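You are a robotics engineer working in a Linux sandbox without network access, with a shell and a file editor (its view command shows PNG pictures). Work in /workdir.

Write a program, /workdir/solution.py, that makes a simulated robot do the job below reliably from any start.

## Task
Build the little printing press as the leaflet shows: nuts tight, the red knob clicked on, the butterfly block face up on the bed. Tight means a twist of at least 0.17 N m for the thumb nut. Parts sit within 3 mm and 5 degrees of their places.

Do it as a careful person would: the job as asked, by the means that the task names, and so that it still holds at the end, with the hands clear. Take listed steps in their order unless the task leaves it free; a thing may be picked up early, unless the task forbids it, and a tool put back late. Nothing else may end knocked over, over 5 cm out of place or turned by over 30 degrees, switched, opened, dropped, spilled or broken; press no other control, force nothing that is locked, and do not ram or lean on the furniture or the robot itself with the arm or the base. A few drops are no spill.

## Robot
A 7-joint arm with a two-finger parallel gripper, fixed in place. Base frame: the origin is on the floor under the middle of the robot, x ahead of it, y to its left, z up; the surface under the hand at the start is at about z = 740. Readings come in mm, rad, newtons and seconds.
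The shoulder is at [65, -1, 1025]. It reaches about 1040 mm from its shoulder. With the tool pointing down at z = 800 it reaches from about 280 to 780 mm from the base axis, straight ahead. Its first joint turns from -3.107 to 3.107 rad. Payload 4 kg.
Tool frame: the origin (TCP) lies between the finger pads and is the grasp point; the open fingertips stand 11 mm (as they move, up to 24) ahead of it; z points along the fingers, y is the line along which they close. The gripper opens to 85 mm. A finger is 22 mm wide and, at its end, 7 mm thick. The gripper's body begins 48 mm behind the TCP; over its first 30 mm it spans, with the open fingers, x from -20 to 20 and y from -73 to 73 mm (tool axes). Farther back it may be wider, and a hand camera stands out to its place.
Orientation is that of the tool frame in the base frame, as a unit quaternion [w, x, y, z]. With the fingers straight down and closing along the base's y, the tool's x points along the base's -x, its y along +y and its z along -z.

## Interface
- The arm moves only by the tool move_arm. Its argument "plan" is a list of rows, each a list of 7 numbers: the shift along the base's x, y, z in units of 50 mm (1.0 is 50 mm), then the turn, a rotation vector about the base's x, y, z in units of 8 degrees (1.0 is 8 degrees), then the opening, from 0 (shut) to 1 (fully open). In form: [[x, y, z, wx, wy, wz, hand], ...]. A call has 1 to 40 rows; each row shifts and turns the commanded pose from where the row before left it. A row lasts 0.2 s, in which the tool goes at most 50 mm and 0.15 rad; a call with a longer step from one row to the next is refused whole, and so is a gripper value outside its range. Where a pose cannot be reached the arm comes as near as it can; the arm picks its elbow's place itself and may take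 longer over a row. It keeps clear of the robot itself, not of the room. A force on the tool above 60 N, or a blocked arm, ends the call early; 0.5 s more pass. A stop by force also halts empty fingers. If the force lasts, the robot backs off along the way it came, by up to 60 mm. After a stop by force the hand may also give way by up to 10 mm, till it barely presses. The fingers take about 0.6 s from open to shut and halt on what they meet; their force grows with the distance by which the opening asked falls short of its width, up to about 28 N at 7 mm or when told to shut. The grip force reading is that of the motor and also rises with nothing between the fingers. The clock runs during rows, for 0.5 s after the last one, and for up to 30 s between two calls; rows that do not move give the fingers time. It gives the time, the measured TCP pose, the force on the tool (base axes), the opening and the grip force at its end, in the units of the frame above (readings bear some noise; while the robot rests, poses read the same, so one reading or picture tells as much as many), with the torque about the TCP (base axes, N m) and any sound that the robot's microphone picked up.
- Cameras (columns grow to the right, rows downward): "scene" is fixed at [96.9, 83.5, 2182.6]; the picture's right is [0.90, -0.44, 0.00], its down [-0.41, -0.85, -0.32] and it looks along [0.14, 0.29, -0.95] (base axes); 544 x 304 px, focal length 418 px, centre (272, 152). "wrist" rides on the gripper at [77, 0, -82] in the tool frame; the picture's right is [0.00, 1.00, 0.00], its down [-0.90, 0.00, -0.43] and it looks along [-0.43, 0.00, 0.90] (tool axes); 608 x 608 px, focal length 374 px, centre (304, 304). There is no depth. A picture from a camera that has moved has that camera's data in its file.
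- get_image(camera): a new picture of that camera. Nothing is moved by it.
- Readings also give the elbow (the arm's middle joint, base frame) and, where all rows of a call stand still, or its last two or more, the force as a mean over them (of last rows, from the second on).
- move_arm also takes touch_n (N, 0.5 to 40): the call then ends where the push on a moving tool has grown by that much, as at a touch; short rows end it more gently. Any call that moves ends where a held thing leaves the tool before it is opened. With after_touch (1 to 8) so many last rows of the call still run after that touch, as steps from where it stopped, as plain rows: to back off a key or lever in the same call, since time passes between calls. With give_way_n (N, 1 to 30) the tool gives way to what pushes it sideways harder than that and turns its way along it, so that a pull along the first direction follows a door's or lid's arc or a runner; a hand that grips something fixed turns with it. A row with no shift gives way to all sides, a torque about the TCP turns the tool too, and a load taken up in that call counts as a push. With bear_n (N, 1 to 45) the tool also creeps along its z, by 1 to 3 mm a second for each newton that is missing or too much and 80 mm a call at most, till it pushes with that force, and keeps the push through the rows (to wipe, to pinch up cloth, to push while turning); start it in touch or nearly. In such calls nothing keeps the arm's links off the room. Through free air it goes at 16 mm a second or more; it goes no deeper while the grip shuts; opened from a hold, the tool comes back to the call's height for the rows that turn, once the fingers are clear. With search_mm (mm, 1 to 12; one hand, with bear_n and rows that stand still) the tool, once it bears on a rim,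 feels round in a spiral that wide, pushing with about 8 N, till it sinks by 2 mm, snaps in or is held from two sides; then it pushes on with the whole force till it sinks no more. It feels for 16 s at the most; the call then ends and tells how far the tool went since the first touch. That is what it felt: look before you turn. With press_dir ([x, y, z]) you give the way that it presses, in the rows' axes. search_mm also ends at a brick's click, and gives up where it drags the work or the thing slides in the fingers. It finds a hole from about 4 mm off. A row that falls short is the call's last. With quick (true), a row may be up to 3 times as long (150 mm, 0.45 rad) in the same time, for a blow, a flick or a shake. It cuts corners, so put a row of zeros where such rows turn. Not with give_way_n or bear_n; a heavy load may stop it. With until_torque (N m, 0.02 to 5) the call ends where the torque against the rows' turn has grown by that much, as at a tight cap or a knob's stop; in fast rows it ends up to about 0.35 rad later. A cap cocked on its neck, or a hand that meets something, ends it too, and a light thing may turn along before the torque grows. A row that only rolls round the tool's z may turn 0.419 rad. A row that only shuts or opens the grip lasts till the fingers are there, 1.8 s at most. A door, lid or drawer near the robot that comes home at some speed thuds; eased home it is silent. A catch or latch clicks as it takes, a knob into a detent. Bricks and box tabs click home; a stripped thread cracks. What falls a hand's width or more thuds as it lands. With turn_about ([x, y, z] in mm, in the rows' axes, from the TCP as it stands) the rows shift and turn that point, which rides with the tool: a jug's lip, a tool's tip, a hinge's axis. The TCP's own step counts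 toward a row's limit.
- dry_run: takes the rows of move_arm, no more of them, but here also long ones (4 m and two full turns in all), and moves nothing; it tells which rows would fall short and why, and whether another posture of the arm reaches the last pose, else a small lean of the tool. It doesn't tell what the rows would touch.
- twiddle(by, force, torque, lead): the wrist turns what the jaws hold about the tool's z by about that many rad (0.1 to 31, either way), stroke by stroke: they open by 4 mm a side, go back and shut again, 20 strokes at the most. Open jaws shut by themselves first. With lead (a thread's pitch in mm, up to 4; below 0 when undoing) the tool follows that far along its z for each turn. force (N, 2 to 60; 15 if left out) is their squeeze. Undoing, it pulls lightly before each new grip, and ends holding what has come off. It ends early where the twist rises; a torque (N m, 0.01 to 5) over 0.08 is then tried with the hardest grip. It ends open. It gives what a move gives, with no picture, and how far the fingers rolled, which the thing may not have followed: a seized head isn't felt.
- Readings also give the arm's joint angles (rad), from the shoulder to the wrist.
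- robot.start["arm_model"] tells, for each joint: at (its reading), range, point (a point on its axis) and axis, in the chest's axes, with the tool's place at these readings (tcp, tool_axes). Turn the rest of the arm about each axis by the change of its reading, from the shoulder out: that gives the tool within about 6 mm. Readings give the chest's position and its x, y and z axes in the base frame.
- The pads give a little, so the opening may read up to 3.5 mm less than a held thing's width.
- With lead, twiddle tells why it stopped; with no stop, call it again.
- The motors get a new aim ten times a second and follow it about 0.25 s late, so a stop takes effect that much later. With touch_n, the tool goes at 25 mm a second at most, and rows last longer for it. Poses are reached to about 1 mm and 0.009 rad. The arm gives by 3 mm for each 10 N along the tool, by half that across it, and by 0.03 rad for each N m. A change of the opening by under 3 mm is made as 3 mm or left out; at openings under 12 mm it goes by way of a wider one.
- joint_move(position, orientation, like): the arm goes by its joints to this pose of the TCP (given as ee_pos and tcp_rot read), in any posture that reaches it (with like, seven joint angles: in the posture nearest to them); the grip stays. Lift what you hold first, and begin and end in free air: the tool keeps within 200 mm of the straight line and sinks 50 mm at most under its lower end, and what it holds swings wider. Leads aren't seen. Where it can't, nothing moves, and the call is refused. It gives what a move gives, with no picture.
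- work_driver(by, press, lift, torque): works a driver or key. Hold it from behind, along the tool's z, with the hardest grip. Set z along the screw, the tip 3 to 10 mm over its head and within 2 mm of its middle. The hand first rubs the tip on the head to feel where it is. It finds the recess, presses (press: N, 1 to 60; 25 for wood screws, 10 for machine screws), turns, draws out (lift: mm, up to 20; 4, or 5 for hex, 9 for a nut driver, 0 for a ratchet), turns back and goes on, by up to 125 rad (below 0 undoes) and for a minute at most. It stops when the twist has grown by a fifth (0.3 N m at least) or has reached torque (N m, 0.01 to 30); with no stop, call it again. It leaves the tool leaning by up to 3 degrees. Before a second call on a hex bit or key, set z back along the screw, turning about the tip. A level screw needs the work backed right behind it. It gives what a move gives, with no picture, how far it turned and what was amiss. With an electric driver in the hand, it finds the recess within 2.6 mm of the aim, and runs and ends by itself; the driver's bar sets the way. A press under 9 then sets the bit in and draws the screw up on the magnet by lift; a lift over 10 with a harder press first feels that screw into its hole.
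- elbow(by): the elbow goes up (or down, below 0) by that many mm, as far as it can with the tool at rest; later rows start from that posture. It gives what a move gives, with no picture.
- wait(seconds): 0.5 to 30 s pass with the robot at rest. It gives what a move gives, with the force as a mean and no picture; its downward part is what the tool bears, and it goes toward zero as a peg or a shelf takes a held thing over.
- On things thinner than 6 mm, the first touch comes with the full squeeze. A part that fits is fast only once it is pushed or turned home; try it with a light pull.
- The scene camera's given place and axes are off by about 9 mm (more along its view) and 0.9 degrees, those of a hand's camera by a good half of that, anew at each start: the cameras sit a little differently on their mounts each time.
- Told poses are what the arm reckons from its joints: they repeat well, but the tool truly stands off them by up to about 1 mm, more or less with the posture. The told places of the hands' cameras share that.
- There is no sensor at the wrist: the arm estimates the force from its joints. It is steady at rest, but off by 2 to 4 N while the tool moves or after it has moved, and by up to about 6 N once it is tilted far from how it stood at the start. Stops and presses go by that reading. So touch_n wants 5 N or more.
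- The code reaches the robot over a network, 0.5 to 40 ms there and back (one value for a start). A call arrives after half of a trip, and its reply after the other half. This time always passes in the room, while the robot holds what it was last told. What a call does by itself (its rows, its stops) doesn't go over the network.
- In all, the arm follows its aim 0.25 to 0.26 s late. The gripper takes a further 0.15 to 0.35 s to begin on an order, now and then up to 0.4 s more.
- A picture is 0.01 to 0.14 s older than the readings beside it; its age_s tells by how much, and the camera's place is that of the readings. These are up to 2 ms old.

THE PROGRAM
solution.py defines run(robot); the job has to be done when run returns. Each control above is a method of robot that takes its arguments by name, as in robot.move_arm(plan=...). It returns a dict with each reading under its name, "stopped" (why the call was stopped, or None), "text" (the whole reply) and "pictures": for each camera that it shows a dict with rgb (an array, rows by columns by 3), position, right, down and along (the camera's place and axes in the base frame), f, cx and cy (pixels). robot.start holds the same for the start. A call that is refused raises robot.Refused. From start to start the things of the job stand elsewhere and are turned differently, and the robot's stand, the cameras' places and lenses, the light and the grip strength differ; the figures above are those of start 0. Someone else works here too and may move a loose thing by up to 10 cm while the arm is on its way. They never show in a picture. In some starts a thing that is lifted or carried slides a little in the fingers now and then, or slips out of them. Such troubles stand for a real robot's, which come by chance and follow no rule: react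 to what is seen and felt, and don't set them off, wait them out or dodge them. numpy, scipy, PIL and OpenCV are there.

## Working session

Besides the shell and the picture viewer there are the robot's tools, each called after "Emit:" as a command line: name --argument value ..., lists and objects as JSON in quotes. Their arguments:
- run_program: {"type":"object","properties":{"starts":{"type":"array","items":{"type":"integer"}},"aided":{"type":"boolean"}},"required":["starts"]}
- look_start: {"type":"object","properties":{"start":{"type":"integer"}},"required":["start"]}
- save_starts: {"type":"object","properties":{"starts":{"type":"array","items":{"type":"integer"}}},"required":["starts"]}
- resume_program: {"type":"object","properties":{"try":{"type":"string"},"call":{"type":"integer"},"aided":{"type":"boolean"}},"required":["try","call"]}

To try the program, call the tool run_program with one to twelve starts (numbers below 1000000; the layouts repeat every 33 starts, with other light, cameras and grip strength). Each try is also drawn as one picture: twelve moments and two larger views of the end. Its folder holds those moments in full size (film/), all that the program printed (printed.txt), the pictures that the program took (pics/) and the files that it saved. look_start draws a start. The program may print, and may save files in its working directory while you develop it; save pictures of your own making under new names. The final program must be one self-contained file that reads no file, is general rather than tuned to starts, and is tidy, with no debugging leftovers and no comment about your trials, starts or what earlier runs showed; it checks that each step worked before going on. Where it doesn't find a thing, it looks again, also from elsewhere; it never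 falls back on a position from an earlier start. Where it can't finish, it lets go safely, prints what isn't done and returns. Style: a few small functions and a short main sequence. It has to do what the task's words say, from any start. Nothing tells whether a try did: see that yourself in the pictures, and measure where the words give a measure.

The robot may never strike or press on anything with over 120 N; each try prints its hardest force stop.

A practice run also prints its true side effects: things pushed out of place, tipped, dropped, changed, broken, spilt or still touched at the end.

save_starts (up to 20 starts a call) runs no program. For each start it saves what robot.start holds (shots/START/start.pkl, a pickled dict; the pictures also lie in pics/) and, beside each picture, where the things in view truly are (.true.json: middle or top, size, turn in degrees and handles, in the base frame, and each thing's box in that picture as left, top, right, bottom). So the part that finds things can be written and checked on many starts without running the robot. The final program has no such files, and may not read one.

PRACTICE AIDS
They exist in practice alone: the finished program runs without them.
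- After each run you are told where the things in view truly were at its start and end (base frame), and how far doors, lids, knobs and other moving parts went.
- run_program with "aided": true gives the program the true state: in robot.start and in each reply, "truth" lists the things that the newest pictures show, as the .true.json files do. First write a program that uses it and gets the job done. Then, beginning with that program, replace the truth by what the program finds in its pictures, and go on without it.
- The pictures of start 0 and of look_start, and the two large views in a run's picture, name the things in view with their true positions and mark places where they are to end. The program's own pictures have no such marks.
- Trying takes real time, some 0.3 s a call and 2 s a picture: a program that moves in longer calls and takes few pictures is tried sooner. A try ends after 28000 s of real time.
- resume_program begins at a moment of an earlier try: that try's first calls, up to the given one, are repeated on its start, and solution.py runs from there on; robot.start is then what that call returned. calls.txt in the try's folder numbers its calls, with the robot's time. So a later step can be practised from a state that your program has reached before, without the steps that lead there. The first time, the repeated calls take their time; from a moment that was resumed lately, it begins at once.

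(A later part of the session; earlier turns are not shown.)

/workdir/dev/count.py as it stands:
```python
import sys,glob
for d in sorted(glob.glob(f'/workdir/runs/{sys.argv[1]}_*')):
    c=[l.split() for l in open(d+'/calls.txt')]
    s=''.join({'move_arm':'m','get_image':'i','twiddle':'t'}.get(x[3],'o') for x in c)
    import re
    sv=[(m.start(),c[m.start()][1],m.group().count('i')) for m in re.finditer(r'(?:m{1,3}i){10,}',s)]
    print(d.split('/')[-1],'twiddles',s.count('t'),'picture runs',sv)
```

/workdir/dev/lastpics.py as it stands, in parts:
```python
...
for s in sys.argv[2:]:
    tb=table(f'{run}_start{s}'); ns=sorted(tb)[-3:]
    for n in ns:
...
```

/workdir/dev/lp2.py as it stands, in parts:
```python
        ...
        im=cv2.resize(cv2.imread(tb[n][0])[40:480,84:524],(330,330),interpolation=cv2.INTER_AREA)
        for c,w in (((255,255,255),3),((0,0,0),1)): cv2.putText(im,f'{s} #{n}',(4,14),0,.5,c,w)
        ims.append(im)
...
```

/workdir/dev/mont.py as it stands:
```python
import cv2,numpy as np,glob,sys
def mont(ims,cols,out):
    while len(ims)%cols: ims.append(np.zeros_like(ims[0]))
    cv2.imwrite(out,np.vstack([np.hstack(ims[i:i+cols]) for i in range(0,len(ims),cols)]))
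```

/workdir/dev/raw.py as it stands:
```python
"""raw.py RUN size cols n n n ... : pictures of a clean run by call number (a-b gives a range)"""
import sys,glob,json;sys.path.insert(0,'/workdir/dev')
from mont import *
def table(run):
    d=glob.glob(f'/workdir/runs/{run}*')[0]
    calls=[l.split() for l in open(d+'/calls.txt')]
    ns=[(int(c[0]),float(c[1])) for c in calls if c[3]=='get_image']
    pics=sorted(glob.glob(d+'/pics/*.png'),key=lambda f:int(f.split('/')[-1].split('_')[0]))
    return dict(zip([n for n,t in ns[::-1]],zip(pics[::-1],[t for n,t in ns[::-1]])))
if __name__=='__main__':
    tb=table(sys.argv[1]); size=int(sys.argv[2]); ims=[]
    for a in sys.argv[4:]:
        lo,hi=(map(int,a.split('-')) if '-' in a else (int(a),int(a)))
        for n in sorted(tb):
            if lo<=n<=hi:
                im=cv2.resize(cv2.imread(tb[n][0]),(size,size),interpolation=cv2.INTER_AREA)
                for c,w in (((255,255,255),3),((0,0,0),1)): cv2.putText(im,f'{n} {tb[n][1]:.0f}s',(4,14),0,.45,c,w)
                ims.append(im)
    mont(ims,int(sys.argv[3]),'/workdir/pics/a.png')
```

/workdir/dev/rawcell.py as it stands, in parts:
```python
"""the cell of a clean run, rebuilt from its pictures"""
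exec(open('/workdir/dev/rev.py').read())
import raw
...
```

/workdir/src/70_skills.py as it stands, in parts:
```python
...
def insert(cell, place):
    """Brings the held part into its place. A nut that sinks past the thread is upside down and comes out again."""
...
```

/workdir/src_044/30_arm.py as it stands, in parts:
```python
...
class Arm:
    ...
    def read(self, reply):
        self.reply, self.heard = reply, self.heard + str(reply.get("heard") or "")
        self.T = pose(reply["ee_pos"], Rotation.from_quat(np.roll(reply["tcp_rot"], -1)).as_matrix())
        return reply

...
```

Emit:
run_program --starts '[372,373,374,375,376,377,378,379,380,381]'

```text
start 372: the program ran to its end; ended at 1606 s after 525 calls; force stops 0; side effects: none; picture: runs/045_start372/film.png
truly, at the start (base frame, mm): press base middle [390.0, 375.0, 813.0], turned -45.0 degrees; side frame middle [375.0, 542.0, 795.0], turned -96.0 degrees; bearing block middle [191.0, 304.0, 760.0], turned 41.0 degrees; bridge bar middle [145.0, 689.0, 753.0], turned 165.0 degrees; side frame middle [528.0, 312.0, 795.0], turned -65.0 degrees; bearing block middle [465.0, 243.0, 760.0], turned -148.0 degrees; bridge bar middle [682.0, 216.0, 754.0], turned 148.0 degrees; drive roller middle [454.0, 149.0, 774.0], turned -135.0 degrees; top roller middle [125.0, 478.0, 774.0], turned -136.0 degrees; press bed middle [242.0, 438.0, 753.0], turned -37.0 degrees; butterfly printing block middle [407.0, 87.0, 754.0], turned 77.0 degrees; thumb nut middle [27.0, 610.0, 746.0], turned 64.0 degrees; thumb nut middle [149.0, 552.0, 755.0], turned 166.0 degrees; thumb nut middle [732.0, 200.0, 755.0], turned 4.0 degrees; thumb nut middle [566.0, 192.0, 755.0], turned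 49.0 degrees; drive knob middle [552.0, 53.0, 781.0], turned -135.0 degrees
truly, at the end (base frame, mm): press base middle [390.0, 375.0, 813.0], turned -45.0 degrees; side frame middle [358.0, 408.0, 811.0], turned -45.0 degrees; bearing block middle [422.0, 344.0, 846.0], turned -45.0 degrees; bridge bar middle [359.0, 407.0, 863.0], turned 135.0 degrees; side frame middle [421.0, 344.0, 811.0], turned 135.0 degrees; bearing block middle [358.0, 408.0, 846.0], turned -45.0 degrees; bridge bar middle [421.0, 344.0, 863.0], turned 135.0 degrees; top roller middle [390.0, 376.0, 828.0], turned -135.0 degrees; press bed middle [389.0, 375.0, 809.0], turned -45.0 degrees; butterfly printing block middle [351.0, 337.0, 818.0], turned -45.0 degrees; thumb nut middle [376.0, 425.0, 874.0], turned 17.0 degrees; thumb nut middle [340.0, 389.0, 874.0], turned 119.0 degrees; thumb nut middle [403.0, 326.0, 874.0], turned 13.0 degrees; thumb nut middle [439.0, 362.0, 874.0], turned 62.0 degrees; drive knob middle [437.0, 329.0, 790.0], turned -135.0 degrees; press board middle [368.0, 354.0, 753.0], turned -45.0 degrees

start 373: the program ran to its end; ended at 1795 s after 583 calls; force stops 0; side effects: none; picture: runs/045_start373/film.png
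truly, at the start (base frame, mm): press base middle [319.0, 446.0, 813.0], turned -45.0 degrees; side frame middle [356.0, 590.0, 795.0], turned -111.0 degrees; bearing block middle [98.0, 578.0, 760.0], turned 107.0 degrees; bridge bar middle [111.0, 709.0, 754.0], turned 163.0 degrees; side frame middle [472.0, 413.0, 795.0], turned 117.0 degrees; bearing block middle [609.0, 271.0, 760.0], turned -95.0 degrees; bridge bar middle [628.0, 225.0, 754.0], turned 144.0 degrees; drive roller middle [384.0, 220.0, 774.0], turned -135.0 degrees; top roller middle [54.0, 549.0, 774.0], turned -135.0 degrees; press bed middle [160.0, 478.0, 753.0], turned -43.0 degrees; butterfly printing block middle [387.0, 329.0, 754.0], turned 39.0 degrees; thumb nut middle [43.0, 745.0, 751.0], turned 47.0 degrees; thumb nut middle [197.0, 727.0, 755.0], turned 78.0 degrees; thumb nut middle [384.0, 128.0, 755.0], turned 9.0 degrees; thumb nut middle [544.0, 260.0, 755.0], turned 170.0 degrees; drive knob middle [481.0, 123.0, 781.0], turned -135.0 degrees
truly, at the end (base frame, mm): press base middle [319.0, 446.0, 813.0], turned -45.0 degrees; side frame middle [287.0, 478.0, 811.0], turned -44.0 degrees; bearing block middle [287.0, 478.0, 846.0], turned 136.0 degrees; bridge bar middle [287.0, 478.0, 863.0], turned 135.0 degrees; side frame middle [351.0, 415.0, 811.0], turned 134.0 degrees; bearing block middle [351.0, 415.0, 846.0], turned -46.0 degrees; bridge bar middle [351.0, 415.0, 863.0], turned 135.0 degrees; drive roller middle [323.0, 442.0, 790.0], turned -135.0 degrees; top roller middle [319.0, 447.0, 828.0], turned -135.0 degrees; press bed middle [319.0, 447.0, 809.0], turned -45.0 degrees; butterfly printing block middle [278.0, 407.0, 818.0], turned -45.0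 degrees; thumb nut middle [305.0, 495.0, 874.0], turned -8.0 degrees; thumb nut middle [270.0, 460.0, 874.0], turned 35.0 degrees; thumb nut middle [332.0, 397.0, 874.0], turned 26.0 degrees; thumb nut middle [368.0, 432.0, 874.0], turned -176.0 degrees; drive knob middle [365.0, 400.0, 790.0], turned -135.0 degrees

start 374: the program ran to its end; ended at 1851 s after 645 calls; force stops 0; side effects: none; picture: runs/045_start374/film.png
truly, at the start (base frame, mm): press base middle [462.0, 452.0, 813.0], turned -45.0 degrees; side frame middle [352.0, 667.0, 795.0], turned 174.0 degrees; bearing block middle [157.0, 490.0, 760.0], turned 141.0 degrees; bridge bar middle [235.0, 799.0, 747.0], turned -136.0 degrees; side frame middle [626.0, 358.0, 795.0], turned 95.0 degrees; bearing block middle [662.0, 230.0, 760.0], turned -24.0 degrees; bridge bar middle [581.0, 90.0, 754.0], turned 37.0 degrees; drive roller middle [526.0, 225.0, 774.0], turned -136.0 degrees; top roller middle [198.0, 556.0, 774.0], turned -136.0 degrees; press bed middle [303.0, 484.0, 753.0], turned -43.0 degrees; butterfly printing block middle [718.0, 340.0, 754.0], turned 84.0 degrees; thumb nut middle [141.0, 614.0, 755.0], turned -149.0 degrees; thumb nut middle [298.0, 380.0, 755.0], turned 175.0 degrees; thumb nut middle [502.0, 147.0, 755.0], turned -102.0 degrees; thumb nut middle [749.0, 219.0, 755.0], turned -110.0 degrees; drive knob middle [622.0, 128.0, 781.0], turned -136.0 degrees
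truly, at the end (base frame, mm): press base middle [462.0, 452.0, 813.0], turned -45.0 degrees; side frame middle [431.0, 484.0, 811.0], turned -44.0 degrees; bearing block middle [432.0, 484.0, 846.0], turned 136.0 degrees; bridge bar middle [431.0, 484.0, 863.0], turned 135.0 degrees; side frame middle [494.0, 420.0, 811.0], turned -46.0 degrees; bearing block middle [494.0, 420.0, 846.0], turned -46.0 degrees; bridge bar middle [494.0, 420.0, 863.0], turned 134.0 degrees; top roller middle [463.0, 452.0, 828.0], turned -136.0 degrees; press bed middle [463.0, 452.0, 809.0], turned -46.0 degrees; butterfly printing block middle [423.0, 413.0, 818.0], turned -46.0 degrees; thumb nut middle [449.0, 501.0, 874.0], turned 160.0 degrees; thumb nut middle [413.0, 466.0, 874.0], turned 157.0 degrees; thumb nut middle [511.0, 437.0, 874.0], turned -90.0 degrees; thumb nut middle [476.0, 402.0, 874.0], turned -122.0 degrees; press board middle [441.0, 431.0, 753.0], turned -45.0 degrees; press leaflet middle [620.0, 709.0, 873.0], turned -35.0 degrees

start 375: the program ran to its end; ended at 1596 s after 510 calls; force stops 0; side effects: none; picture: runs/045_start375/film.png
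truly, at the start (base frame, mm): press base middle [363.0, 326.0, 813.0], turned 139.0 degrees; side frame middle [435.0, 521.0, 795.0], turned -153.0 degrees; bearing block middle [144.0, 698.0, 750.0], turned 51.0 degrees; bridge bar middle [283.0, 659.0, 754.0], turned -100.0 degrees; side frame middle [551.0, 334.0, 795.0], turned -146.0 degrees; bearing block middle [636.0, 274.0, 760.0], turned -57.0 degrees; bridge bar middle [545.0, 149.0, 754.0], turned 136.0 degrees; drive roller middle [456.0, 138.0, 774.0], turned -137.0 degrees; top roller middle [135.0, 476.0, 774.0], turned -137.0 degrees; press bed middle [239.0, 402.0, 753.0], turned -44.0 degrees; butterfly printing block middle [506.0, 218.0, 754.0], turned 87.0 degrees; thumb nut middle [134.0, 652.0, 755.0], turned 85.0 degrees; thumb nut middle [218.0, 274.0, 755.0], turned 33.0 degrees; thumb nut middle [486.0, 21.0, 755.0], turned -140.0 degrees; thumb nut middle [685.0, 222.0, 755.0], turned -92.0 degrees; drive knob middle [551.0, 40.0, 781.0], turned -137.0 degrees
truly, at the end (base frame, mm): press base middle [363.0, 326.0, 813.0], turned 139.0 degrees; side frame middle [330.0, 357.0, 811.0], turned -41.0 degrees; bearing block middle [330.0, 356.0, 846.0], turned -41.0 degrees; bridge bar middle [330.0, 356.0, 863.0], turned -41.0 degrees; side frame middle [397.0, 297.0, 811.0], turned 138.0 degrees; bearing block middle [397.0, 297.0, 846.0], turned -42.0 degrees; bridge bar middle [397.0, 297.0, 863.0], turned 138.0 degrees; drive roller middle [357.0, 332.0, 790.0], turned 49.0 degrees; top roller middle [363.0, 327.0, 828.0], turned 49.0 degrees; press bed middle [364.0, 327.0, 809.0], turned -41.0 degrees; butterfly printing block middle [401.0, 369.0, 818.0], turned 139.0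 degrees; thumb nut middle [346.0, 375.0, 874.0], turned 41.0 degrees; thumb nut middle [413.0, 316.0, 874.0], turned -7.0 degrees; thumb nut middle [313.0, 337.0, 874.0], turned -124.0 degrees; thumb nut middle [380.0, 278.0, 874.0], turned -75.0 degrees; drive knob middle [313.0, 371.0, 790.0], turned 49.0 degrees

start 376: the program ran to its end; ended at 1741 s after 587 calls; force stops 0; side effects: none; picture: runs/045_start376/film.png
truly, at the start (base frame, mm): press base middle [380.0, 375.0, 813.0], turned -45.0 degrees; side frame middle [274.0, 587.0, 795.0], turned 37.0 degrees; bearing block middle [162.0, 510.0, 760.0], turned -100.0 degrees; bridge bar middle [200.0, 761.0, 747.0], turned 167.0 degrees; side frame middle [594.0, 267.0, 795.0], turned 75.0 degrees; bearing block middle [674.0, 156.0, 760.0], turned 55.0 degrees; bridge bar middle [697.0, 222.0, 754.0], turned -171.0 degrees; drive roller middle [444.0, 148.0, 774.0], turned -136.0 degrees; top roller middle [115.0, 479.0, 774.0], turned -136.0 degrees; press bed middle [221.0, 407.0, 753.0], turned -43.0 degrees; butterfly printing block middle [516.0, 202.0, 754.0], turned 54.0 degrees; thumb nut middle [68.0, 605.0, 755.0], turned -170.0 degrees; thumb nut middle [66.0, 404.0, 752.0], turned 73.0 degrees; thumb nut middle [343.0, 147.0, 755.0], turned 127.0 degrees; thumb nut middle [488.0, 22.0, 755.0], turned 99.0 degrees; drive knob middle [541.0, 51.0, 781.0], turned -135.0 degrees
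truly, at the end (base frame, mm): press base middle [380.0, 375.0, 813.0], turned -45.0 degrees; side frame middle [349.0, 407.0, 811.0], turned 135.0 degrees; bearing block middle [349.0, 407.0, 846.0], turned -45.0 degrees; bridge bar middle [348.0, 407.0, 863.0], turned -45.0 degrees; side frame middle [411.0, 344.0, 811.0], turned -45.0 degrees; bearing block middle [412.0, 344.0, 846.0], turned 135.0 degrees; bridge bar middle [410.0, 343.0, 863.0], turned -45.0 degrees; drive roller middle [386.0, 370.0, 790.0], turned -135.0 degrees; top roller middle [381.0, 375.0, 828.0], turned -135.0 degrees; press bed middle [380.0, 375.0, 809.0], turned -45.0 degrees; butterfly printing block middle [341.0, 337.0, 818.0], turned -45.0 degrees; thumb nut middle [393.0, 326.0, 874.0], turned 142.0 degrees; thumb nut middle [366.0, 424.0, 874.0], turned 73.0 degrees; thumb nut middle [331.0, 389.0, 874.0], turned 142.0 degrees; thumb nut middle [429.0, 361.0, 874.0], turned 112.0 degrees; drive knob middle [427.0, 329.0, 790.0], turned -135.0 degrees

start 377: the program ran to its end; ended at 2050 s after 694 calls; force stops 0; side effects: none; picture: runs/045_start377/film.png
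truly, at the start (base frame, mm): press base middle [429.0, 489.0, 813.0], turned -43.0 degrees; side frame middle [339.0, 647.0, 795.0], turned -64.0 degrees; bearing block middle [161.0, 520.0, 760.0], turned 138.0 degrees; bridge bar middle [286.0, 791.0, 754.0], turned -34.0 degrees; side frame middle [615.0, 431.0, 795.0], turned -39.0 degrees; bearing block middle [590.0, 465.0, 760.0], turned -38.0 degrees; bridge bar middle [714.0, 252.0, 754.0], turned -38.0 degrees; drive roller middle [500.0, 264.0, 774.0], turned -132.0 degrees; top roller middle [162.0, 584.0, 774.0], turned -134.0 degrees; press bed middle [269.0, 516.0, 753.0], turned -41.0 degrees; butterfly printing block middle [529.0, 397.0, 754.0], turned 6.0 degrees; thumb nut middle [97.0, 647.0, 755.0], turned 36.0 degrees; thumb nut middle [196.0, 758.0, 755.0], turned -144.0 degrees; thumb nut middle [638.0, 263.0, 755.0], turned 132.0 degrees; thumb nut middle [555.0, 104.0, 755.0], turned 83.0 degrees; drive knob middle [600.0, 171.0, 781.0], turned -134.0 degrees
truly, at the end (base frame, mm): press base middle [429.0, 489.0, 813.0], turned -43.0 degrees; side frame middle [397.0, 520.0, 811.0], turned 136.0 degrees; bearing block middle [462.0, 459.0, 846.0], turned 138.0 degrees; bridge bar middle [397.0, 520.0, 863.0], turned -44.0 degrees; side frame middle [462.0, 459.0, 811.0], turned 138.0 degrees; bearing block middle [398.0, 520.0, 846.0], turned -44.0 degrees; bridge bar middle [462.0, 459.0, 863.0], turned -43.0 degrees; drive roller middle [435.0, 484.0, 790.0], turned -133.0 degrees; top roller middle [430.0, 489.0, 828.0], turned -133.0 degrees; press bed middle [430.0, 489.0, 809.0], turned -43.0 degrees; butterfly printing block middle [391.0, 450.0, 818.0], turned -44.0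 degrees; thumb nut middle [414.0, 538.0, 874.0], turned -11.0 degrees; thumb nut middle [380.0, 501.0, 874.0], turned 28.0 degrees; thumb nut middle [479.0, 477.0, 874.0], turned 147.0 degrees; thumb nut middle [444.0, 440.0, 874.0], turned 102.0 degrees; drive knob middle [478.0, 444.0, 790.0], turned -133.0 degrees

start 378: the program ran to its end; ended at 1804 s after 616 calls; force stops 0; side effects: none; picture: runs/045_start378/film.png
truly, at the start (base frame, mm): press base middle [319.0, 517.0, 813.0], turned -45.0 degrees; side frame middle [403.0, 612.0, 795.0], turned 35.0 degrees; bearing block middle [145.0, 855.0, 760.0], turned 171.0 degrees; bridge bar middle [19.0, 549.0, 754.0], turned 3.0 degrees; side frame middle [491.0, 438.0, 795.0], turned -15.0 degrees; bearing block middle [520.0, 372.0, 760.0], turned -81.0 degrees; bridge bar middle [598.0, 266.0, 754.0], turned 112.0 degrees; drive roller middle [384.0, 290.0, 774.0], turned -135.0 degrees; top roller middle [54.0, 620.0, 774.0], turned -135.0 degrees; press bed middle [248.0, 631.0, 753.0], turned -44.0 degrees; butterfly printing block middle [390.0, 383.0, 754.0], turned -23.0 degrees; thumb nut middle [-1.0, 794.0, 746.0], turned 57.0 degrees; thumb nut middle [206.0, 766.0, 755.0], turned 46.0 degrees; thumb nut middle [402.0, 177.0, 755.0], turned -177.0 degrees; thumb nut middle [497.0, 271.0, 755.0], turned -35.0 degrees; drive knob middle [481.0, 194.0, 781.0], turned -135.0 degrees
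truly, at the end (base frame, mm): press base middle [319.0, 517.0, 813.0], turned -45.0 degrees; side frame middle [288.0, 548.0, 811.0], turned 135.0 degrees; bearing block middle [351.0, 486.0, 846.0], turned 135.0 degrees; bridge bar middle [288.0, 548.0, 863.0], turned -45.0 degrees; side frame middle [351.0, 486.0, 811.0], turned 135.0 degrees; bearing block middle [288.0, 549.0, 846.0], turned -45.0 degrees; bridge bar middle [351.0, 485.0, 863.0], turned 135.0 degrees; drive roller middle [324.0, 513.0, 790.0], turned -135.0 degrees; top roller middle [319.0, 518.0, 828.0], turned -135.0 degrees; press bed middle [319.0, 517.0, 809.0], turned -45.0 degrees; butterfly printing block middle [280.0, 478.0, 818.0], turned -45.0 degrees; thumb nut middle [305.0, 566.0, 874.0], turned -150.0 degrees; thumb nut middle [270.0, 531.0, 874.0], turned 38.0 degrees; thumb nut middle [333.0, 468.0, 874.0], turned -168.0 degrees; thumb nut middle [368.0, 503.0, 874.0], turned -21.0 degrees; press board middle [298.0, 496.0, 753.0], turned -45.0 degrees

start 379: the program ran to its end; ended at 1645 s after 515 calls; force stops 0; side effects: none; picture: runs/045_start379/film.png
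truly, at the start (base frame, mm): press base middle [524.0, -78.0, 813.0], turned -89.0 degrees; side frame middle [521.0, 112.0, 795.0], turned 169.0 degrees; bearing block middle [437.0, 186.0, 760.0], turned 52.0 degrees; bridge bar middle [637.0, 316.0, 745.0], turned 29.0 degrees; side frame middle [295.0, -213.0, 795.0], turned 159.0 degrees; bearing block middle [456.0, -211.0, 760.0], turned 54.0 degrees; bridge bar middle [544.0, -406.0, 754.0], turned -156.0 degrees; drive roller middle [361.0, -265.0, 774.0], turned -179.0 degrees; top roller middle [355.0, 200.0, 774.0], turned 180.0 degrees; press bed middle [381.0, 76.0, 753.0], turned -87.0 degrees; butterfly printing block middle [430.0, -270.0, 754.0], turned 179.0 degrees; thumb nut middle [482.0, 292.0, 755.0], turned -76.0 degrees; thumb nut middle [308.0, 155.0, 755.0], turned -39.0 degrees; thumb nut middle [580.0, -212.0, 755.0], turned 17.0 degrees; thumb nut middle [307.0, -439.0, 755.0], turned 34.0 degrees; drive knob middle [364.0, -402.0, 781.0], turned -179.0 degrees
truly, at the end (base frame, mm): press base middle [524.0, -78.0, 813.0], turned -89.0 degrees; side frame middle [524.0, -34.0, 811.0], turned 91.0 degrees; bearing block middle [526.0, -123.0, 846.0], turned 91.0 degrees; bridge bar middle [523.0, -33.0, 863.0], turned -89.0 degrees; side frame middle [526.0, -123.0, 811.0], turned 91.0 degrees; bearing block middle [524.0, -34.0, 846.0], turned 91.0 degrees; bridge bar middle [526.0, -123.0, 863.0], turned -88.0 degrees; drive roller middle [525.0, -84.0, 790.0], turned -179.0 degrees; top roller middle [524.0, -78.0, 828.0], turned 1.0 degrees; press bed middle [525.0, -79.0, 809.0], turned -88.0 degrees; butterfly printing block middle [470.0, -80.0, 818.0], turned -89.0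 degrees; thumb nut middle [548.0, -33.0, 874.0], turned -126.0 degrees; thumb nut middle [550.0, -122.0, 874.0], turned -115.0 degrees; thumb nut middle [498.0, -34.0, 874.0], turned 28.0 degrees; thumb nut middle [500.0, -123.0, 874.0], turned 104.0 degrees; press board middle [443.0, -58.0, 753.0], turned -89.0 degrees

start 380: the program ran to its end; ended at 1709 s after 562 calls; force stops 0; side effects: none; picture: runs/045_start380/film.png
truly, at the start (base frame, mm): press base middle [361.0, 473.0, 813.0], turned -46.0 degrees; side frame middle [275.0, 706.0, 795.0], turned 167.0 degrees; bearing block middle [36.0, 580.0, 760.0], turned 148.0 degrees; bridge bar middle [132.0, 650.0, 754.0], turned 56.0 degrees; side frame middle [514.0, 401.0, 795.0], turned 18.0 degrees; bearing block middle [618.0, 342.0, 760.0], turned -33.0 degrees; bridge bar middle [570.0, 359.0, 754.0], turned 138.0 degrees; drive roller middle [422.0, 245.0, 774.0], turned -136.0 degrees; top roller middle [98.0, 580.0, 774.0], turned -137.0 degrees; press bed middle [202.0, 507.0, 753.0], turned -44.0 degrees; butterfly printing block middle [377.0, 187.0, 754.0], turned -145.0 degrees; thumb nut middle [46.0, 684.0, 755.0], turned 174.0 degrees; thumb nut middle [40.0, 510.0, 751.0], turned 103.0 degrees; thumb nut middle [567.0, 280.0, 755.0], turned 22.0 degrees; thumb nut middle [689.0, 287.0, 755.0], turned 53.0 degrees; drive knob middle [518.0, 148.0, 781.0], turned -136.0 degrees
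truly, at the end (base frame, mm): press base middle [361.0, 473.0, 813.0], turned -46.0 degrees; side frame middle [330.0, 505.0, 811.0], turned 133.0 degrees; bearing block middle [330.0, 505.0, 846.0], turned 133.0 degrees; bridge bar middle [330.0, 505.0, 863.0], turned -46.0 degrees; side frame middle [392.0, 442.0, 811.0], turned 134.0 degrees; bearing block middle [393.0, 442.0, 846.0], turned -46.0 degrees; bridge bar middle [392.0, 441.0, 863.0], turned 134.0 degrees; drive roller middle [366.0, 469.0, 790.0], turned -136.0 degrees; top roller middle [361.0, 474.0, 828.0], turned -136.0 degrees; press bed middle [361.0, 473.0, 809.0], turned -46.0 degrees; butterfly printing block middle [322.0, 435.0, 818.0], turned -45.0 degrees; thumb nut middle [348.0, 522.0, 874.0], turned 122.0 degrees; thumb nut middle [312.0, 488.0, 874.0], turned 83.0 degrees; thumb nut middle [410.0, 458.0, 874.0], turned 33.0 degrees; thumb nut middle [374.0, 424.0, 874.0], turned 61.0 degrees; drive knob middle [406.0, 427.0, 790.0], turned -136.0 degrees

start 381: the program ran to its end; ended at 1834 s after 644 calls; force stops 0; side effects: none; picture: runs/045_start381/film.png
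truly, at the start (base frame, mm): press base middle [390.0, 446.0, 813.0], turned -45.0 degrees; side frame middle [536.0, 557.0, 760.0], turned 57.0 degrees; bearing block middle [226.0, 638.0, 760.0], turned 94.0 degrees; bridge bar middle [135.0, 764.0, 751.0], turned -175.0 degrees; side frame middle [517.0, 373.0, 795.0], turned -156.0 degrees; bearing block middle [579.0, 258.0, 760.0], turned -84.0 degrees; bridge bar middle [648.0, 256.0, 754.0], turned -20.0 degrees; drive roller middle [454.0, 220.0, 774.0], turned -135.0 degrees; top roller middle [125.0, 549.0, 774.0], turned -135.0 degrees; press bed middle [231.0, 478.0, 753.0], turned -43.0 degrees; butterfly printing block middle [443.0, 304.0, 754.0], turned 133.0 degrees; thumb nut middle [42.0, 564.0, 755.0], turned -82.0 degrees; thumb nut middle [209.0, 780.0, 755.0], turned 106.0 degrees; thumb nut middle [334.0, 203.0, 751.0], turned -40.0 degrees; thumb nut middle [424.0, 138.0, 755.0], turned 165.0 degrees; drive knob middle [552.0, 123.0, 781.0], turned -135.0 degrees
truly, at the end (base frame, mm): press base middle [390.0, 446.0, 813.0], turned -45.0 degrees; side frame middle [421.0, 415.0, 811.0], turned 135.0 degrees; bearing block middle [358.0, 479.0, 846.0], turned 135.0 degrees; bridge bar middle [358.0, 479.0, 863.0], turned 135.0 degrees; side frame middle [358.0, 479.0, 811.0], turned -45.0 degrees; bearing block middle [422.0, 416.0, 846.0], turned -45.0 degrees; bridge bar middle [420.0, 415.0, 863.0], turned -45.0 degrees; drive roller middle [394.0, 443.0, 790.0], turned -135.0 degrees; top roller middle [390.0, 446.0, 828.0], turned -135.0 degrees; press bed middle [391.0, 447.0, 809.0], turned -45.0 degrees; butterfly printing block middle [351.0, 408.0, 818.0], turned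 -45.0 degrees; thumb nut middle [403.0, 397.0, 874.0], turned -163.0 degrees; thumb nut middle [376.0, 495.0, 874.0], turned -83.0 degrees; thumb nut middle [341.0, 460.0, 874.0], turned 172.0 degrees; thumb nut middle [439.0, 432.0, 874.0], turned 177.0 degrees; press board middle [368.0, 425.0, 753.0], turned -45.0 degrees
```

```bash
cd /workdir; for s in 372 373 374 375 376 377 378 379 380 381; do echo -n "$s:$(cat runs/045_start$s/printed.txt | wc -c) "; done; echo; python dev/count.py 045
cat > /tmp/ends2.py <<'E'
import re
src=open('/tmp/ends.py').read()
T={372:("390,375,-45","F358,408,811,-45 B422,344,846,-45 R359,407,863,135 F421,344,811,135 B358,408,846,-45 R421,344,863,135 T390,376,828,-135 E389,375,809,-45 L351,337,818,-45 N376,425,874,0 N340,389,874,0 N403,326,874,0 N439,362,874,0 K437,329,790,-135"),
373:("319,446,-45","F287,478,811,-44 B287,478,846,136 R287,478,863,135 F351,415,811,134 B351,415,846,-46 R351,415,863,135 D323,442,790,-135 T319,447,828,-135 E319,447,809,-45 L278,407,818,-45 N305,495,874,0 N270,460,874,0 N332,397,874,0 N368,432,874,0 K365,400,790,-135"),
374:("462,452,-45","F431,484,811,-44 B432,484,846,136 R431,484,863,135 F494,420,811,-46 B494,420,846,-46 R494,420,863,134 T463,452,828,-136 E463,452,809,-46 L423,413,818,-46 N449,501,874,0 N413,466,874,0 N511,437,874,0 N476,402,874,0"),
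375:("363,326,139","F330,357,811,-41 B330,356,846,-41 R330,356,863,-41 F397,297,811,138 B397,297,846,-42 R397,297,863,138 D357,332,790,49 T363,327,828,49 E364,327,809,-41 L401,369,818,139 N346,375,874,0 N413,316,874,0 N313,337,874,0 N380,278,874,0 K313,371,790,49"),
376:("380,375,-45","F349,407,811,135 B349,407,846,-45 R348,407,863,-45 F411,344,811,-45 B412,344,846,135 R410,343,863,-45 D386,370,790,-135 T381,375,828,-135 E380,375,809,-45 L341,337,818,-45 N393,326,874,0 N366,424,874,0 N331,389,874,0 N429,361,874,0 K427,329,790,-135"),
377:("429,489,-43","F397,520,811,136 B462,459,846,138 R397,520,863,-44 F462,459,811,138 B398,520,846,-44 R462,459,863,-43 D435,484,790,-133 T430,489,828,-133 E430,489,809,-43 L391,450,818,-44 N414,538,874,0 N380,501,874,0 N479,477,874,0 N444,440,874,0 K478,444,790,-133"),
378:("319,517,-45","F288,548,811,135 B351,486,846,135 R288,548,863,-45 F351,486,811,135 B288,549,846,-45 R351,485,863,135 D324,513,790,-135 T319,518,828,-135 E319,517,809,-45 L280,478,818,-45 N305,566,874,0 N270,531,874,0 N333,468,874,0 N368,503,874,0"),
379:("524,-78,-89","F524,-34,811,91 B526,-123,846,91 R523,-33,863,-89 F526,-123,811,91 B524,-34,846,91 R526,-123,863,-88 D525,-84,790,-179 T524,-78,828,1 E525,-79,809,-88 L470,-80,818,-89 N548,-33,874,0 N550,-122,874,0 N498,-34,874,0 N500,-123,874,0"),
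380:("361,473,-46","F330,505,811,133 B330,505,846,133 R330,505,863,-46 F392,442,811,134 B393,442,846,-46 R392,441,863,134 D366,469,790,-136 T361,474,828,-136 E361,473,809,-46 L322,435,818,-45 N348,522,874,0 N312,488,874,0 N410,458,874,0 N374,424,874,0 K406,427,790,-136"),
381:("390,446,-45","F421,415,811,135 B358,479,846,135 R358,479,863,135 F358,479,811,-45 B422,416,846,-45 R420,415,863,-45 D394,443,790,-135 T390,446,828,-135 E391,447,809,-45 L351,408,818,-45 N403,397,874,0 N376,495,874,0 N341,460,874,0 N439,432,874,0")}
import numpy as np
exec(src[src.index('two='):])
E
python /tmp/ends2.py
cat > dev/lp3.py <<'E'
import sys;sys.path.insert(0,'/workdir/dev')
from raw import *
run=sys.argv[1]; ims=[]
for s in sys.argv[2:]:
    tb=table(f'{run}_start{s}'); ns=sorted(tb)[-7:]
    def red(n):
        im=cv2.imread(tb[n][0]).astype(float)+1
        return ((im[...,2]/im[...,1]>2.2)&(im[...,2]>60)).sum()
    for n in ns[-6:]:
        im=cv2.resize(cv2.imread(tb[n][0])[40:480,84:524],(165,165),interpolation=cv2.INTER_AREA)
        for c,w in (((255,255,255),3),((0,0,0),1)): cv2.putText(im,f'{s} #{n}',(4,14),0,.45,c,w)
        ims.append(im)
mont(ims,12,'/workdir/pics/a.png')
E
python dev/lp3.py 045 372 373 374 375 376 377 378 379 380 381; cat dev/rawcell.py
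```

```text
372:0 373:0 374:0 375:0 376:0 377:0 378:0 379:0 380:0 381:0 
045_start372 twiddles 20 picture runs [(3, '10.2', 20)]
045_start373 twiddles 32 picture runs [(3, '11.3', 20)]
045_start374 twiddles 20 picture runs [(3, '15.3', 20)]
045_start375 twiddles 20 picture runs [(3, '13.1', 20)]
045_start376 twiddles 20 picture runs [(3, '14.9', 20)]
045_start377 twiddles 28 picture runs [(3, '10.7', 21), (97, '227.5', 14), (134, '325.0', 13), (347, '699.8', 17)]
045_start378 twiddles 22 picture runs [(3, '11.3', 21), (104, '230.7', 17)]
045_start379 twiddles 24 picture runs [(3, '14.7', 20)]
045_start380 twiddles 22 picture runs [(3, '14.0', 21)]
045_start381 twiddles 20 picture runs [(3, '11.3', 20)]
372 worst mm (np.float64(1.7), 'F') worst deg 0
373 worst mm (np.float64(2.1), 'L') worst deg 1.0
374 worst mm (np.float64(1.6), 'B') worst deg 1.0
375 worst mm (np.float64(2.4), 'L') worst deg 1.0
376 worst mm (np.float64(1.6), 'R') worst deg 0
377 worst mm (np.float64(1.7), 'B') worst deg 1.0
378 worst mm (np.float64(1.0), 'T') worst deg 0
379 worst mm (np.float64(1.4), 'L') worst deg 1.0
380 worst mm (np.float64(1.5), 'B') worst deg 1.0
381 worst mm (np.float64(2.2), 'D') worst deg 0
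"""the cell of a clean run, rebuilt from its pictures"""
exec(open('/workdir/dev/rev.py').read())
import raw
class Raw:
    def __init__(s,name):
        s.name=name; s.tb=raw.table(name); s.ns=sorted(s.tb)
    def picture(s,n):
        f=s.tb[n][0][:-4]; p=dict(rgb=cv2.imread(f+'.png')[:,:,::-1].copy()); p.update(json.load(open(f+'.json'))); return p
    def view(s,n,skew=np.eye(4),opening=85):
        p=s.picture(n); v=View(p,skew,View(p).told@inv(MOUNT),opening); v.n=n; return v
    def cell(s):
        import os
        cell=Cell.__new__(Cell); cell.hold=None; cell.blanks=[]; cell.things=[]; cell.base=None; f=f'/tmp/cell_{s.name}.pkl'
        if not os.path.exists(f):
            cell.set_board(guess_board([View(s.picture(1)),s.view(2)]))
            views=[s.view(n) for n in s.ns[2:19]]
            cell.set_board(find_board(cell.board,views[:10])); cell.wood=board_colour(cell.board,views[:10]); cell.leaflet=[(LEAFLET,find_leaflet(cell.board,views[:10]))]
            cell.base=cell.find_base(views[:10])
            level = resting(BASE, Z, heading(cell.base.T[:3, 0]), cell.base.T[:3, 3] * (1, 1, 0) + Z * BOARD_TOP)
            cell.base.T, quality = fit(BASE.shape, level, views, (20, 20, 0.01, 0.01, 0.01, 10), CLOSE_IN, mount=True)
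            skew = inv(views[0].told) @ views[0].T
            cell.set_board(find_board(cell.board, views[:10])); leaf=find_leaflet(cell.board, views[:10])
            pickle.dump((skew,cell.board,front(cell,views),cell.wood,leaf),open(f,'wb'))
        cell.skew,board,T,cell.wood,leaf=pickle.load(open(f,'rb')); cell.set_board(board); cell.base=Thing(BASE,T); cell.leaflet=[(LEAFLET,leaf)]
        return cell
def build_in(cell,count):
    cell.things=[]
    for k,at in STEPS[:count]:
        cell.things.append(Thing(k,cell.base.T@pose(at))); cell.things[-1].place=pose(at)
```

View /workdir/pics/a.png

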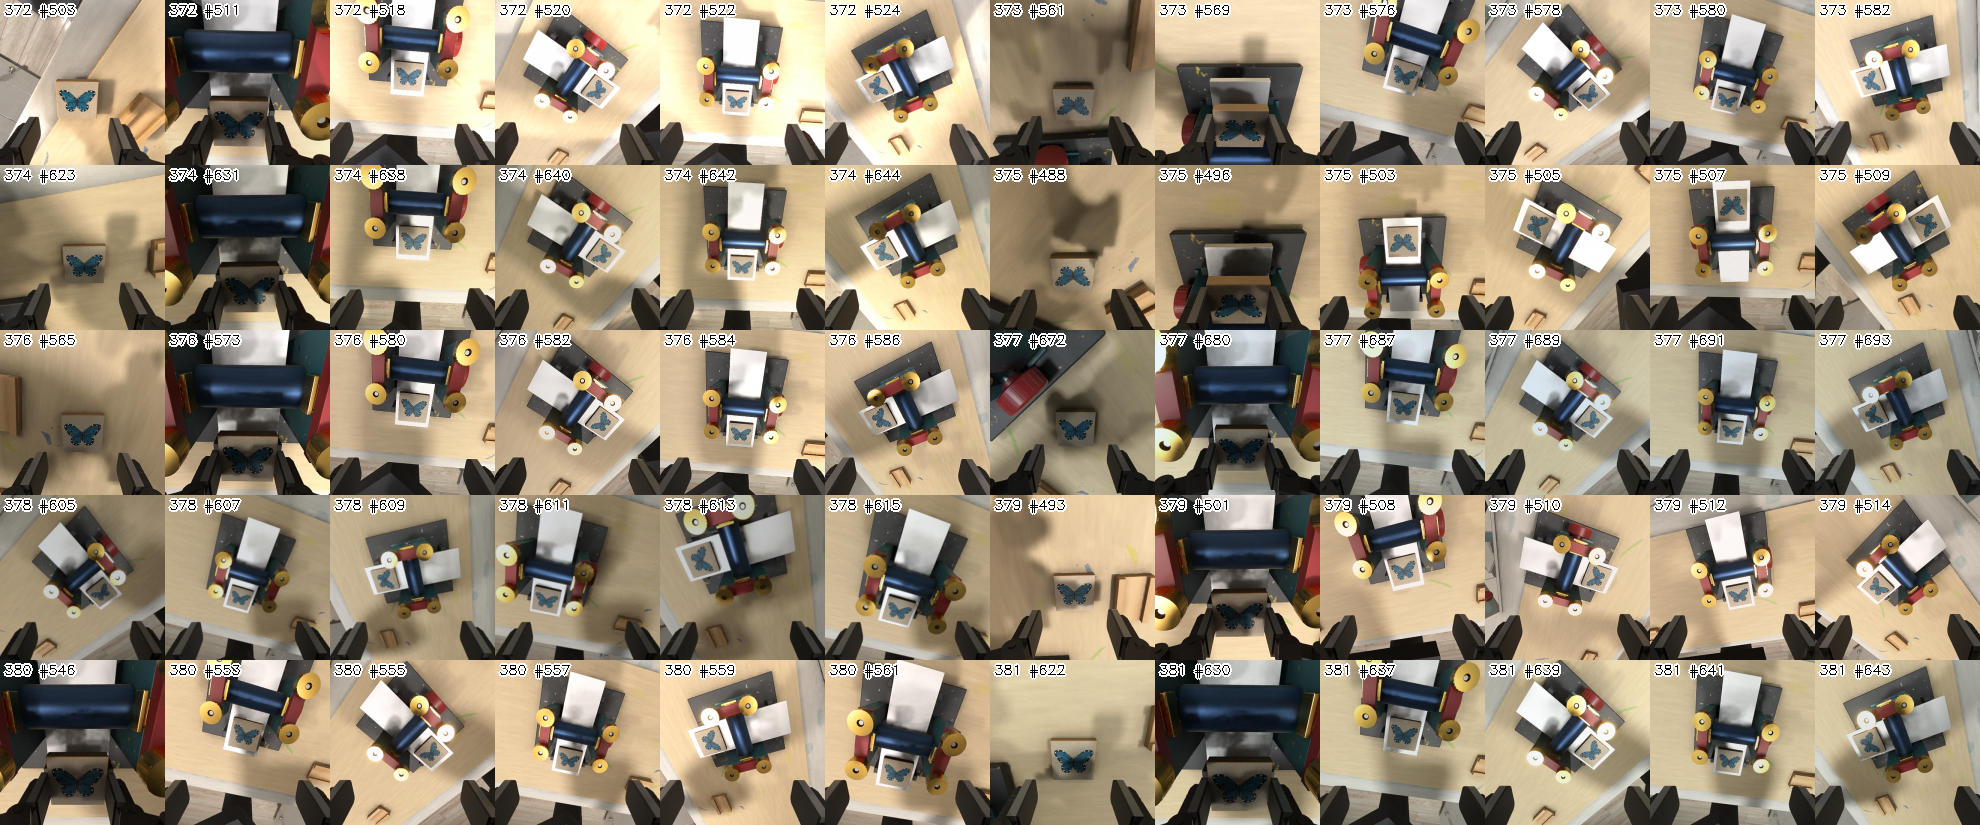

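```bash
cd /workdir; cat dev/rev.py | head -30; cat src/40_fit.py; nproc; free -g | head -2
```

```text
"""review of a run: overlays of the logged fits"""
import sys,pickle,glob,json;sys.path.insert(0,'/workdir/dev')
from mont import *
for f in sorted(glob.glob('/workdir/src/*.py')): exec(open(f).read())
exec(open('/workdir/dev/hook.py').read().split('class Recorder')[0])
np.set_printoptions(suppress=True,precision=2,linewidth=200)
SH={n:k.shape for n,k in _ALL.items()}; SH['base']=BASE.shape
class Run:
    def __init__(s,name):
        s.dir=glob.glob(f'/workdir/runs/{name}*')[0]; s.log=pickle.load(open(s.dir+'/log.pkl','rb'))
        s.calls={c[0]:c for c in s.log['calls']}; s.fits=s.log['fits']
        pics=sorted(glob.glob(s.dir+'/pics/*_wrist.png'),key=lambda f:int(f.split('/')[-1].split('_')[0]))
        ns=[c[0] for c in s.log['calls'] if c[1]=='get_image' and c[2]['camera']=='wrist']
        s.ns=ns; s.pics=dict(zip(ns[::-1],pics[::-1])); s.pics[0]=pics[0]
    def picture(s,n):
        f=s.pics[n][:-4]
        j=json.load(open(f+'.json')); 
        p=dict(rgb=cv2.imread(f+'.png')[:,:,::-1].copy())
        p.update(j); return p
    def view(s,n,T=None,skew=np.eye(4)):
        op=[c[3]['opening'] for c in s.log['calls'] if c[0]<=n and 'opening' in c[3]]
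        c=[c[3] for c in s.log['calls'] if c[0]<=n and 'ee_pos' in c[3]]
        tool=pose(c[-1]["ee_pos"], Rotation.from_quat(np.roll(c[-1]["tcp_rot"], -1)).as_matrix()) if c else View(s.picture(n)).told@inv(MOUNT)
        v=View(s.picture(n),skew,tool,op[-1] if op else 85); v.n=n
        if T is not None: v.T=T
        return v
def draw(v,items,centre=None,half=150,size=500):
    c=np.array([304,304]) if centre is None else v.pixels(centre)
    k=size/(2*half); M=np.array([[k,0,size/2-k*c[0]],[0,k,size/2-k*c[1]]])
    im=cv2.warpAffine(np.uint8(v.image[:,:,::-1]),M,(size,size),flags=cv2.INTER_CUBIC)
# ---------------------------------------------------------------- fitting shapes to pictures


def sample(image, uv):
    uv = uv.astype(np.float32)
    return cv2.remap(image, uv[..., 0], uv[..., 1], cv2.INTER_LINEAR, borderMode=cv2.BORDER_REPLICATE)


class View:
    """A picture, with the camera's pose put right by `skew`; `free` marks what the hand, at `tool`, leaves clear."""

    def __init__(self, picture, skew=np.eye(4), tool=None, opening=85):
        self.f, self.centre = picture["f"], np.array([picture["cx"], picture["cy"]]) - 0.5
        turn = Rotation.from_matrix(np.array([picture[k] for k in ("right", "down", "along")]).T)
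        self.told = pose(picture["position"], turn.as_matrix())
        self.T, self.tool = self.told @ skew, tool
        self.image = cv2.GaussianBlur(picture["rgb"].astype(np.float32), (0, 0), 0.7)
        self.covers = [] if tool is None else [(jaws(round(opening)), tool)]
        self.free = np.pad(self.beside(self.covers)[4:-4, 4:-4], 4)

    def beside(self, bodies):
        """Which pixels show none of the bodies."""
        clear = np.ones(self.image.shape[:2], np.uint8)
        for shape, T in bodies:
            for solid in shape.solids:
                cv2.fillConvexPoly(clear, cv2.convexHull(np.int32(self.pixels(apply(T, solid)).clip(-9999, 9999))), 0)
        return cv2.erode(clear, np.ones((11, 11)))

    @cached_property
    def strokes(self):
        """For eight directions, how much (in percent) each pixel speaks for or against an edge that runs that way."""
        light = 20 + cv2.blur(self.image.mean(2), (9, 9))[..., None]
        gx, gy = (cv2.Sobel(self.image, -1, *d) / 8 / light for d in ((1, 0), (0, 1)))
        xx, xy, yy = (gx * gx).sum(2), (gx * gy).sum(2), (gy * gy).sum(2)
        maps = (np.maximum((yy - xx) * np.cos(a) - 2 * xy * np.sin(a), 0) ** 2 / (xx + yy + 1e-9)
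                / (xx + yy + 0.06 ** 2) for a in np.arange(8, dtype=np.float32) * np.pi / 4)
        maps = (cv2.GaussianBlur(cv2.dilate(m, np.ones((3, 3))), (0, 0), 1) - 0.3 for m in maps)
        return np.array([np.int8(np.rint(100 * m) * self.free) for m in maps])

    def shows(self, points):
        return sample(self.free, self.pixels(points)) > 0

    def pixels(self, points):
        c = apply(inv(self.T), points)
        return self.centre + self.f * c[..., :2] / np.maximum(c[..., 2:], 1)

    def outline(self, shape, T, covers=()):
        """Which edge points of the shape show in this picture."""
        eye = self.T[:3, 3]
        index = shape.edges(apply(inv(T), eye))
        uv = self.pixels(apply(T, shape.points[index]))
        index = index[((uv > 5) & (uv < np.array(self.image.shape[1::-1]) - 6)).all(1)]
        for other, U in [*self.covers, *covers]:
            index = index[~other.hides(apply(inv(U) @ T, shape.points[index]), apply(inv(U), eye))]
        return index

    def match(self, points, steps, reach):
        """For edge points: their normals in the picture, the way to the real edge, its strength, their length."""
        uv = self.pixels(points)
        along = self.pixels(points + steps) - uv
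        length, along = norm(along, axis=1), unit(along)
        normal = along[:, ::-1] * (1, -1)
        t = np.arange(-np.ceil(2 * reach) - 1.5, np.ceil(2 * reach) + 2, 0.5)
        line = uv[:, None] + t[:, None] * normal[:, None]
        profile = sum(sample(self.image, line + k * along[:, None]) for k in (-1.5, 0, 1.5)) / 3
        g = norm(profile[:, 2:] - profile[:, :-2], axis=2) / (20 + profile.mean((1, 2)))[:, None]
        before, g, after, t = g[:, :-2], g[:, 1:-1], g[:, 2:], t[2:-2]
        strength = g ** 2 / (g ** 2 + 0.08 ** 2) * (g >= after) * (g > before)
        best = np.arange(len(g)), np.argmax(strength * g ** 0.25 * np.exp(-0.5 * (t / reach) ** 2), axis=1)
        fine = (before - after)[best] / np.minimum((before + after - 2 * g)[best], -1e-6)
        return normal, t[best[1]] + 0.25 * np.clip(fine, -1, 1), strength[best], np.minimum(length, 6)


def edge_equations(view, shape, T, index, reach, focus):
    """How the picture's edges would move with the shape (6 columns) and with the camera on its mount (6 more)."""
    points = apply(T, shape.points[index])
    normal, gap, strength, length = view.match(points, shape.steps[index] @ T[:3, :3].T, reach)
    if focus is not None:
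        length *= 0.03 + 1 / (1 + (norm(points - focus, axis=1) / 35) ** 4)
    c = apply(inv(view.T), points)
    g = np.c_[normal, -(normal * c[:, :2]).sum(1) / c[:, 2]] * view.f / c[:, 2:]
    w = g @ view.T[:3, :3].T
    return np.c_[w, np.radians(np.cross(points - T[:3, 3], w)), -g, -np.radians(np.cross(c, g)), gap, strength, length]


def fit(shape, T, views, spread, reaches=(5, 3, 2, 1.5, 1, 1), covers=(), frame=np.eye(4), focus=None, mount=False):
    """Moves the shape onto the pictures' edges; gives its pose and the share of its edges that were found.

    `spread` is how far it may be from T along and about the frame's axes. With `mount` the views are put right too.
    """
    prior, into = T, np.kron(np.eye(2), frame[:3, :3].T) / np.array(spread)[:, None]
    stiff = np.diag(np.r_[np.zeros(6), np.full(6, 1 if mount else 1e12)])
    stiff[:6, :6] = into.T @ into
    for n, reach in enumerate(reaches):
        if n % 2 == 0:
            shown = [view.outline(shape, T, covers) for view in views]
        rows = [edge_equations(v, shape, T, index, reach, focus) for v, index in zip(views, shown) if len(index)]
        if not rows:
            return T, 0.0
        A, gap, strength, length = np.split(np.concatenate(rows), (12, 13, 14), axis=1)
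        x, pull = np.zeros((12, 1)), stiff @ np.r_[offset(T, prior), np.zeros(6)][:, None]
        for _ in range(4):
            w = strength * length / 4 / (1 + ((A @ x - gap) / (0.6 * reach)) ** 2)
            x = np.linalg.solve(A.T @ (A * w) + stiff, A.T @ (w * gap) + pull)
        T = nudge(T, x[:6, 0])
        for view in views if mount else ():
            view.T = view.T @ pose(x[6:9, 0], x[9:, 0])
    return T, float((strength * length * np.exp(-0.5 * (A @ x - gap) ** 2)).sum() / length.sum())


def scan(shape, poses, shifts, views, most=60):
    """How well the pictures' edges bear out each of the poses at each of the shifts."""
    score = np.zeros((len(poses), len(shifts)))
    for view in views:
        moves, (_, rows, columns) = np.float32(shifts @ view.T[:3, :3]).T[:, None], view.strokes.shape
        for row, T in zip(score, poses):
            index = shape.edges(apply(inv(T), view.T[:3, 3]))
            stride = 1 + len(index) // most
            points, steps = apply(T, shape.points[index[::stride]]), shape.steps[index[::stride]] @ T[:3, :3].T
            along = view.pixels(points + steps) - view.pixels(points)
            way = np.int32(np.round(heading(along.T) / 22.5))[:, None] % 8
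            x, y, z = np.float32(apply(inv(view.T), points)).T[..., None] + moves
            u, v = (np.int32(np.clip(view.f * c / np.maximum(z, 1) + float(middle + 0.5), 0, size - 1))
                    for c, middle, size in zip((x, y), view.centre, (columns, rows)))
            length = np.float32(stride * np.minimum(norm(along, axis=1), 12))
            row += length @ view.strokes.ravel()[(way * rows + v) * columns + u]
    return score / (100 * len(views))


def seek(shape, poses, shifts, views, spread, covers=(), most=60, frame=np.eye(4)):
    """The best of the poses and shifts, fitted; and the share of its edges that were found."""
    score = scan(shape, poses, shifts, views, most)
    i, j = np.unravel_index(score.argmax(), score.shape)
    return fit(shape, pose(shifts[j]) @ poses[i], views, spread, (4, 3, 2, 1.5, 1, 1), covers, frame)
2
               total        used        free      shared  buff/cache   available
Mem:               3           0           3           0           0           3
```

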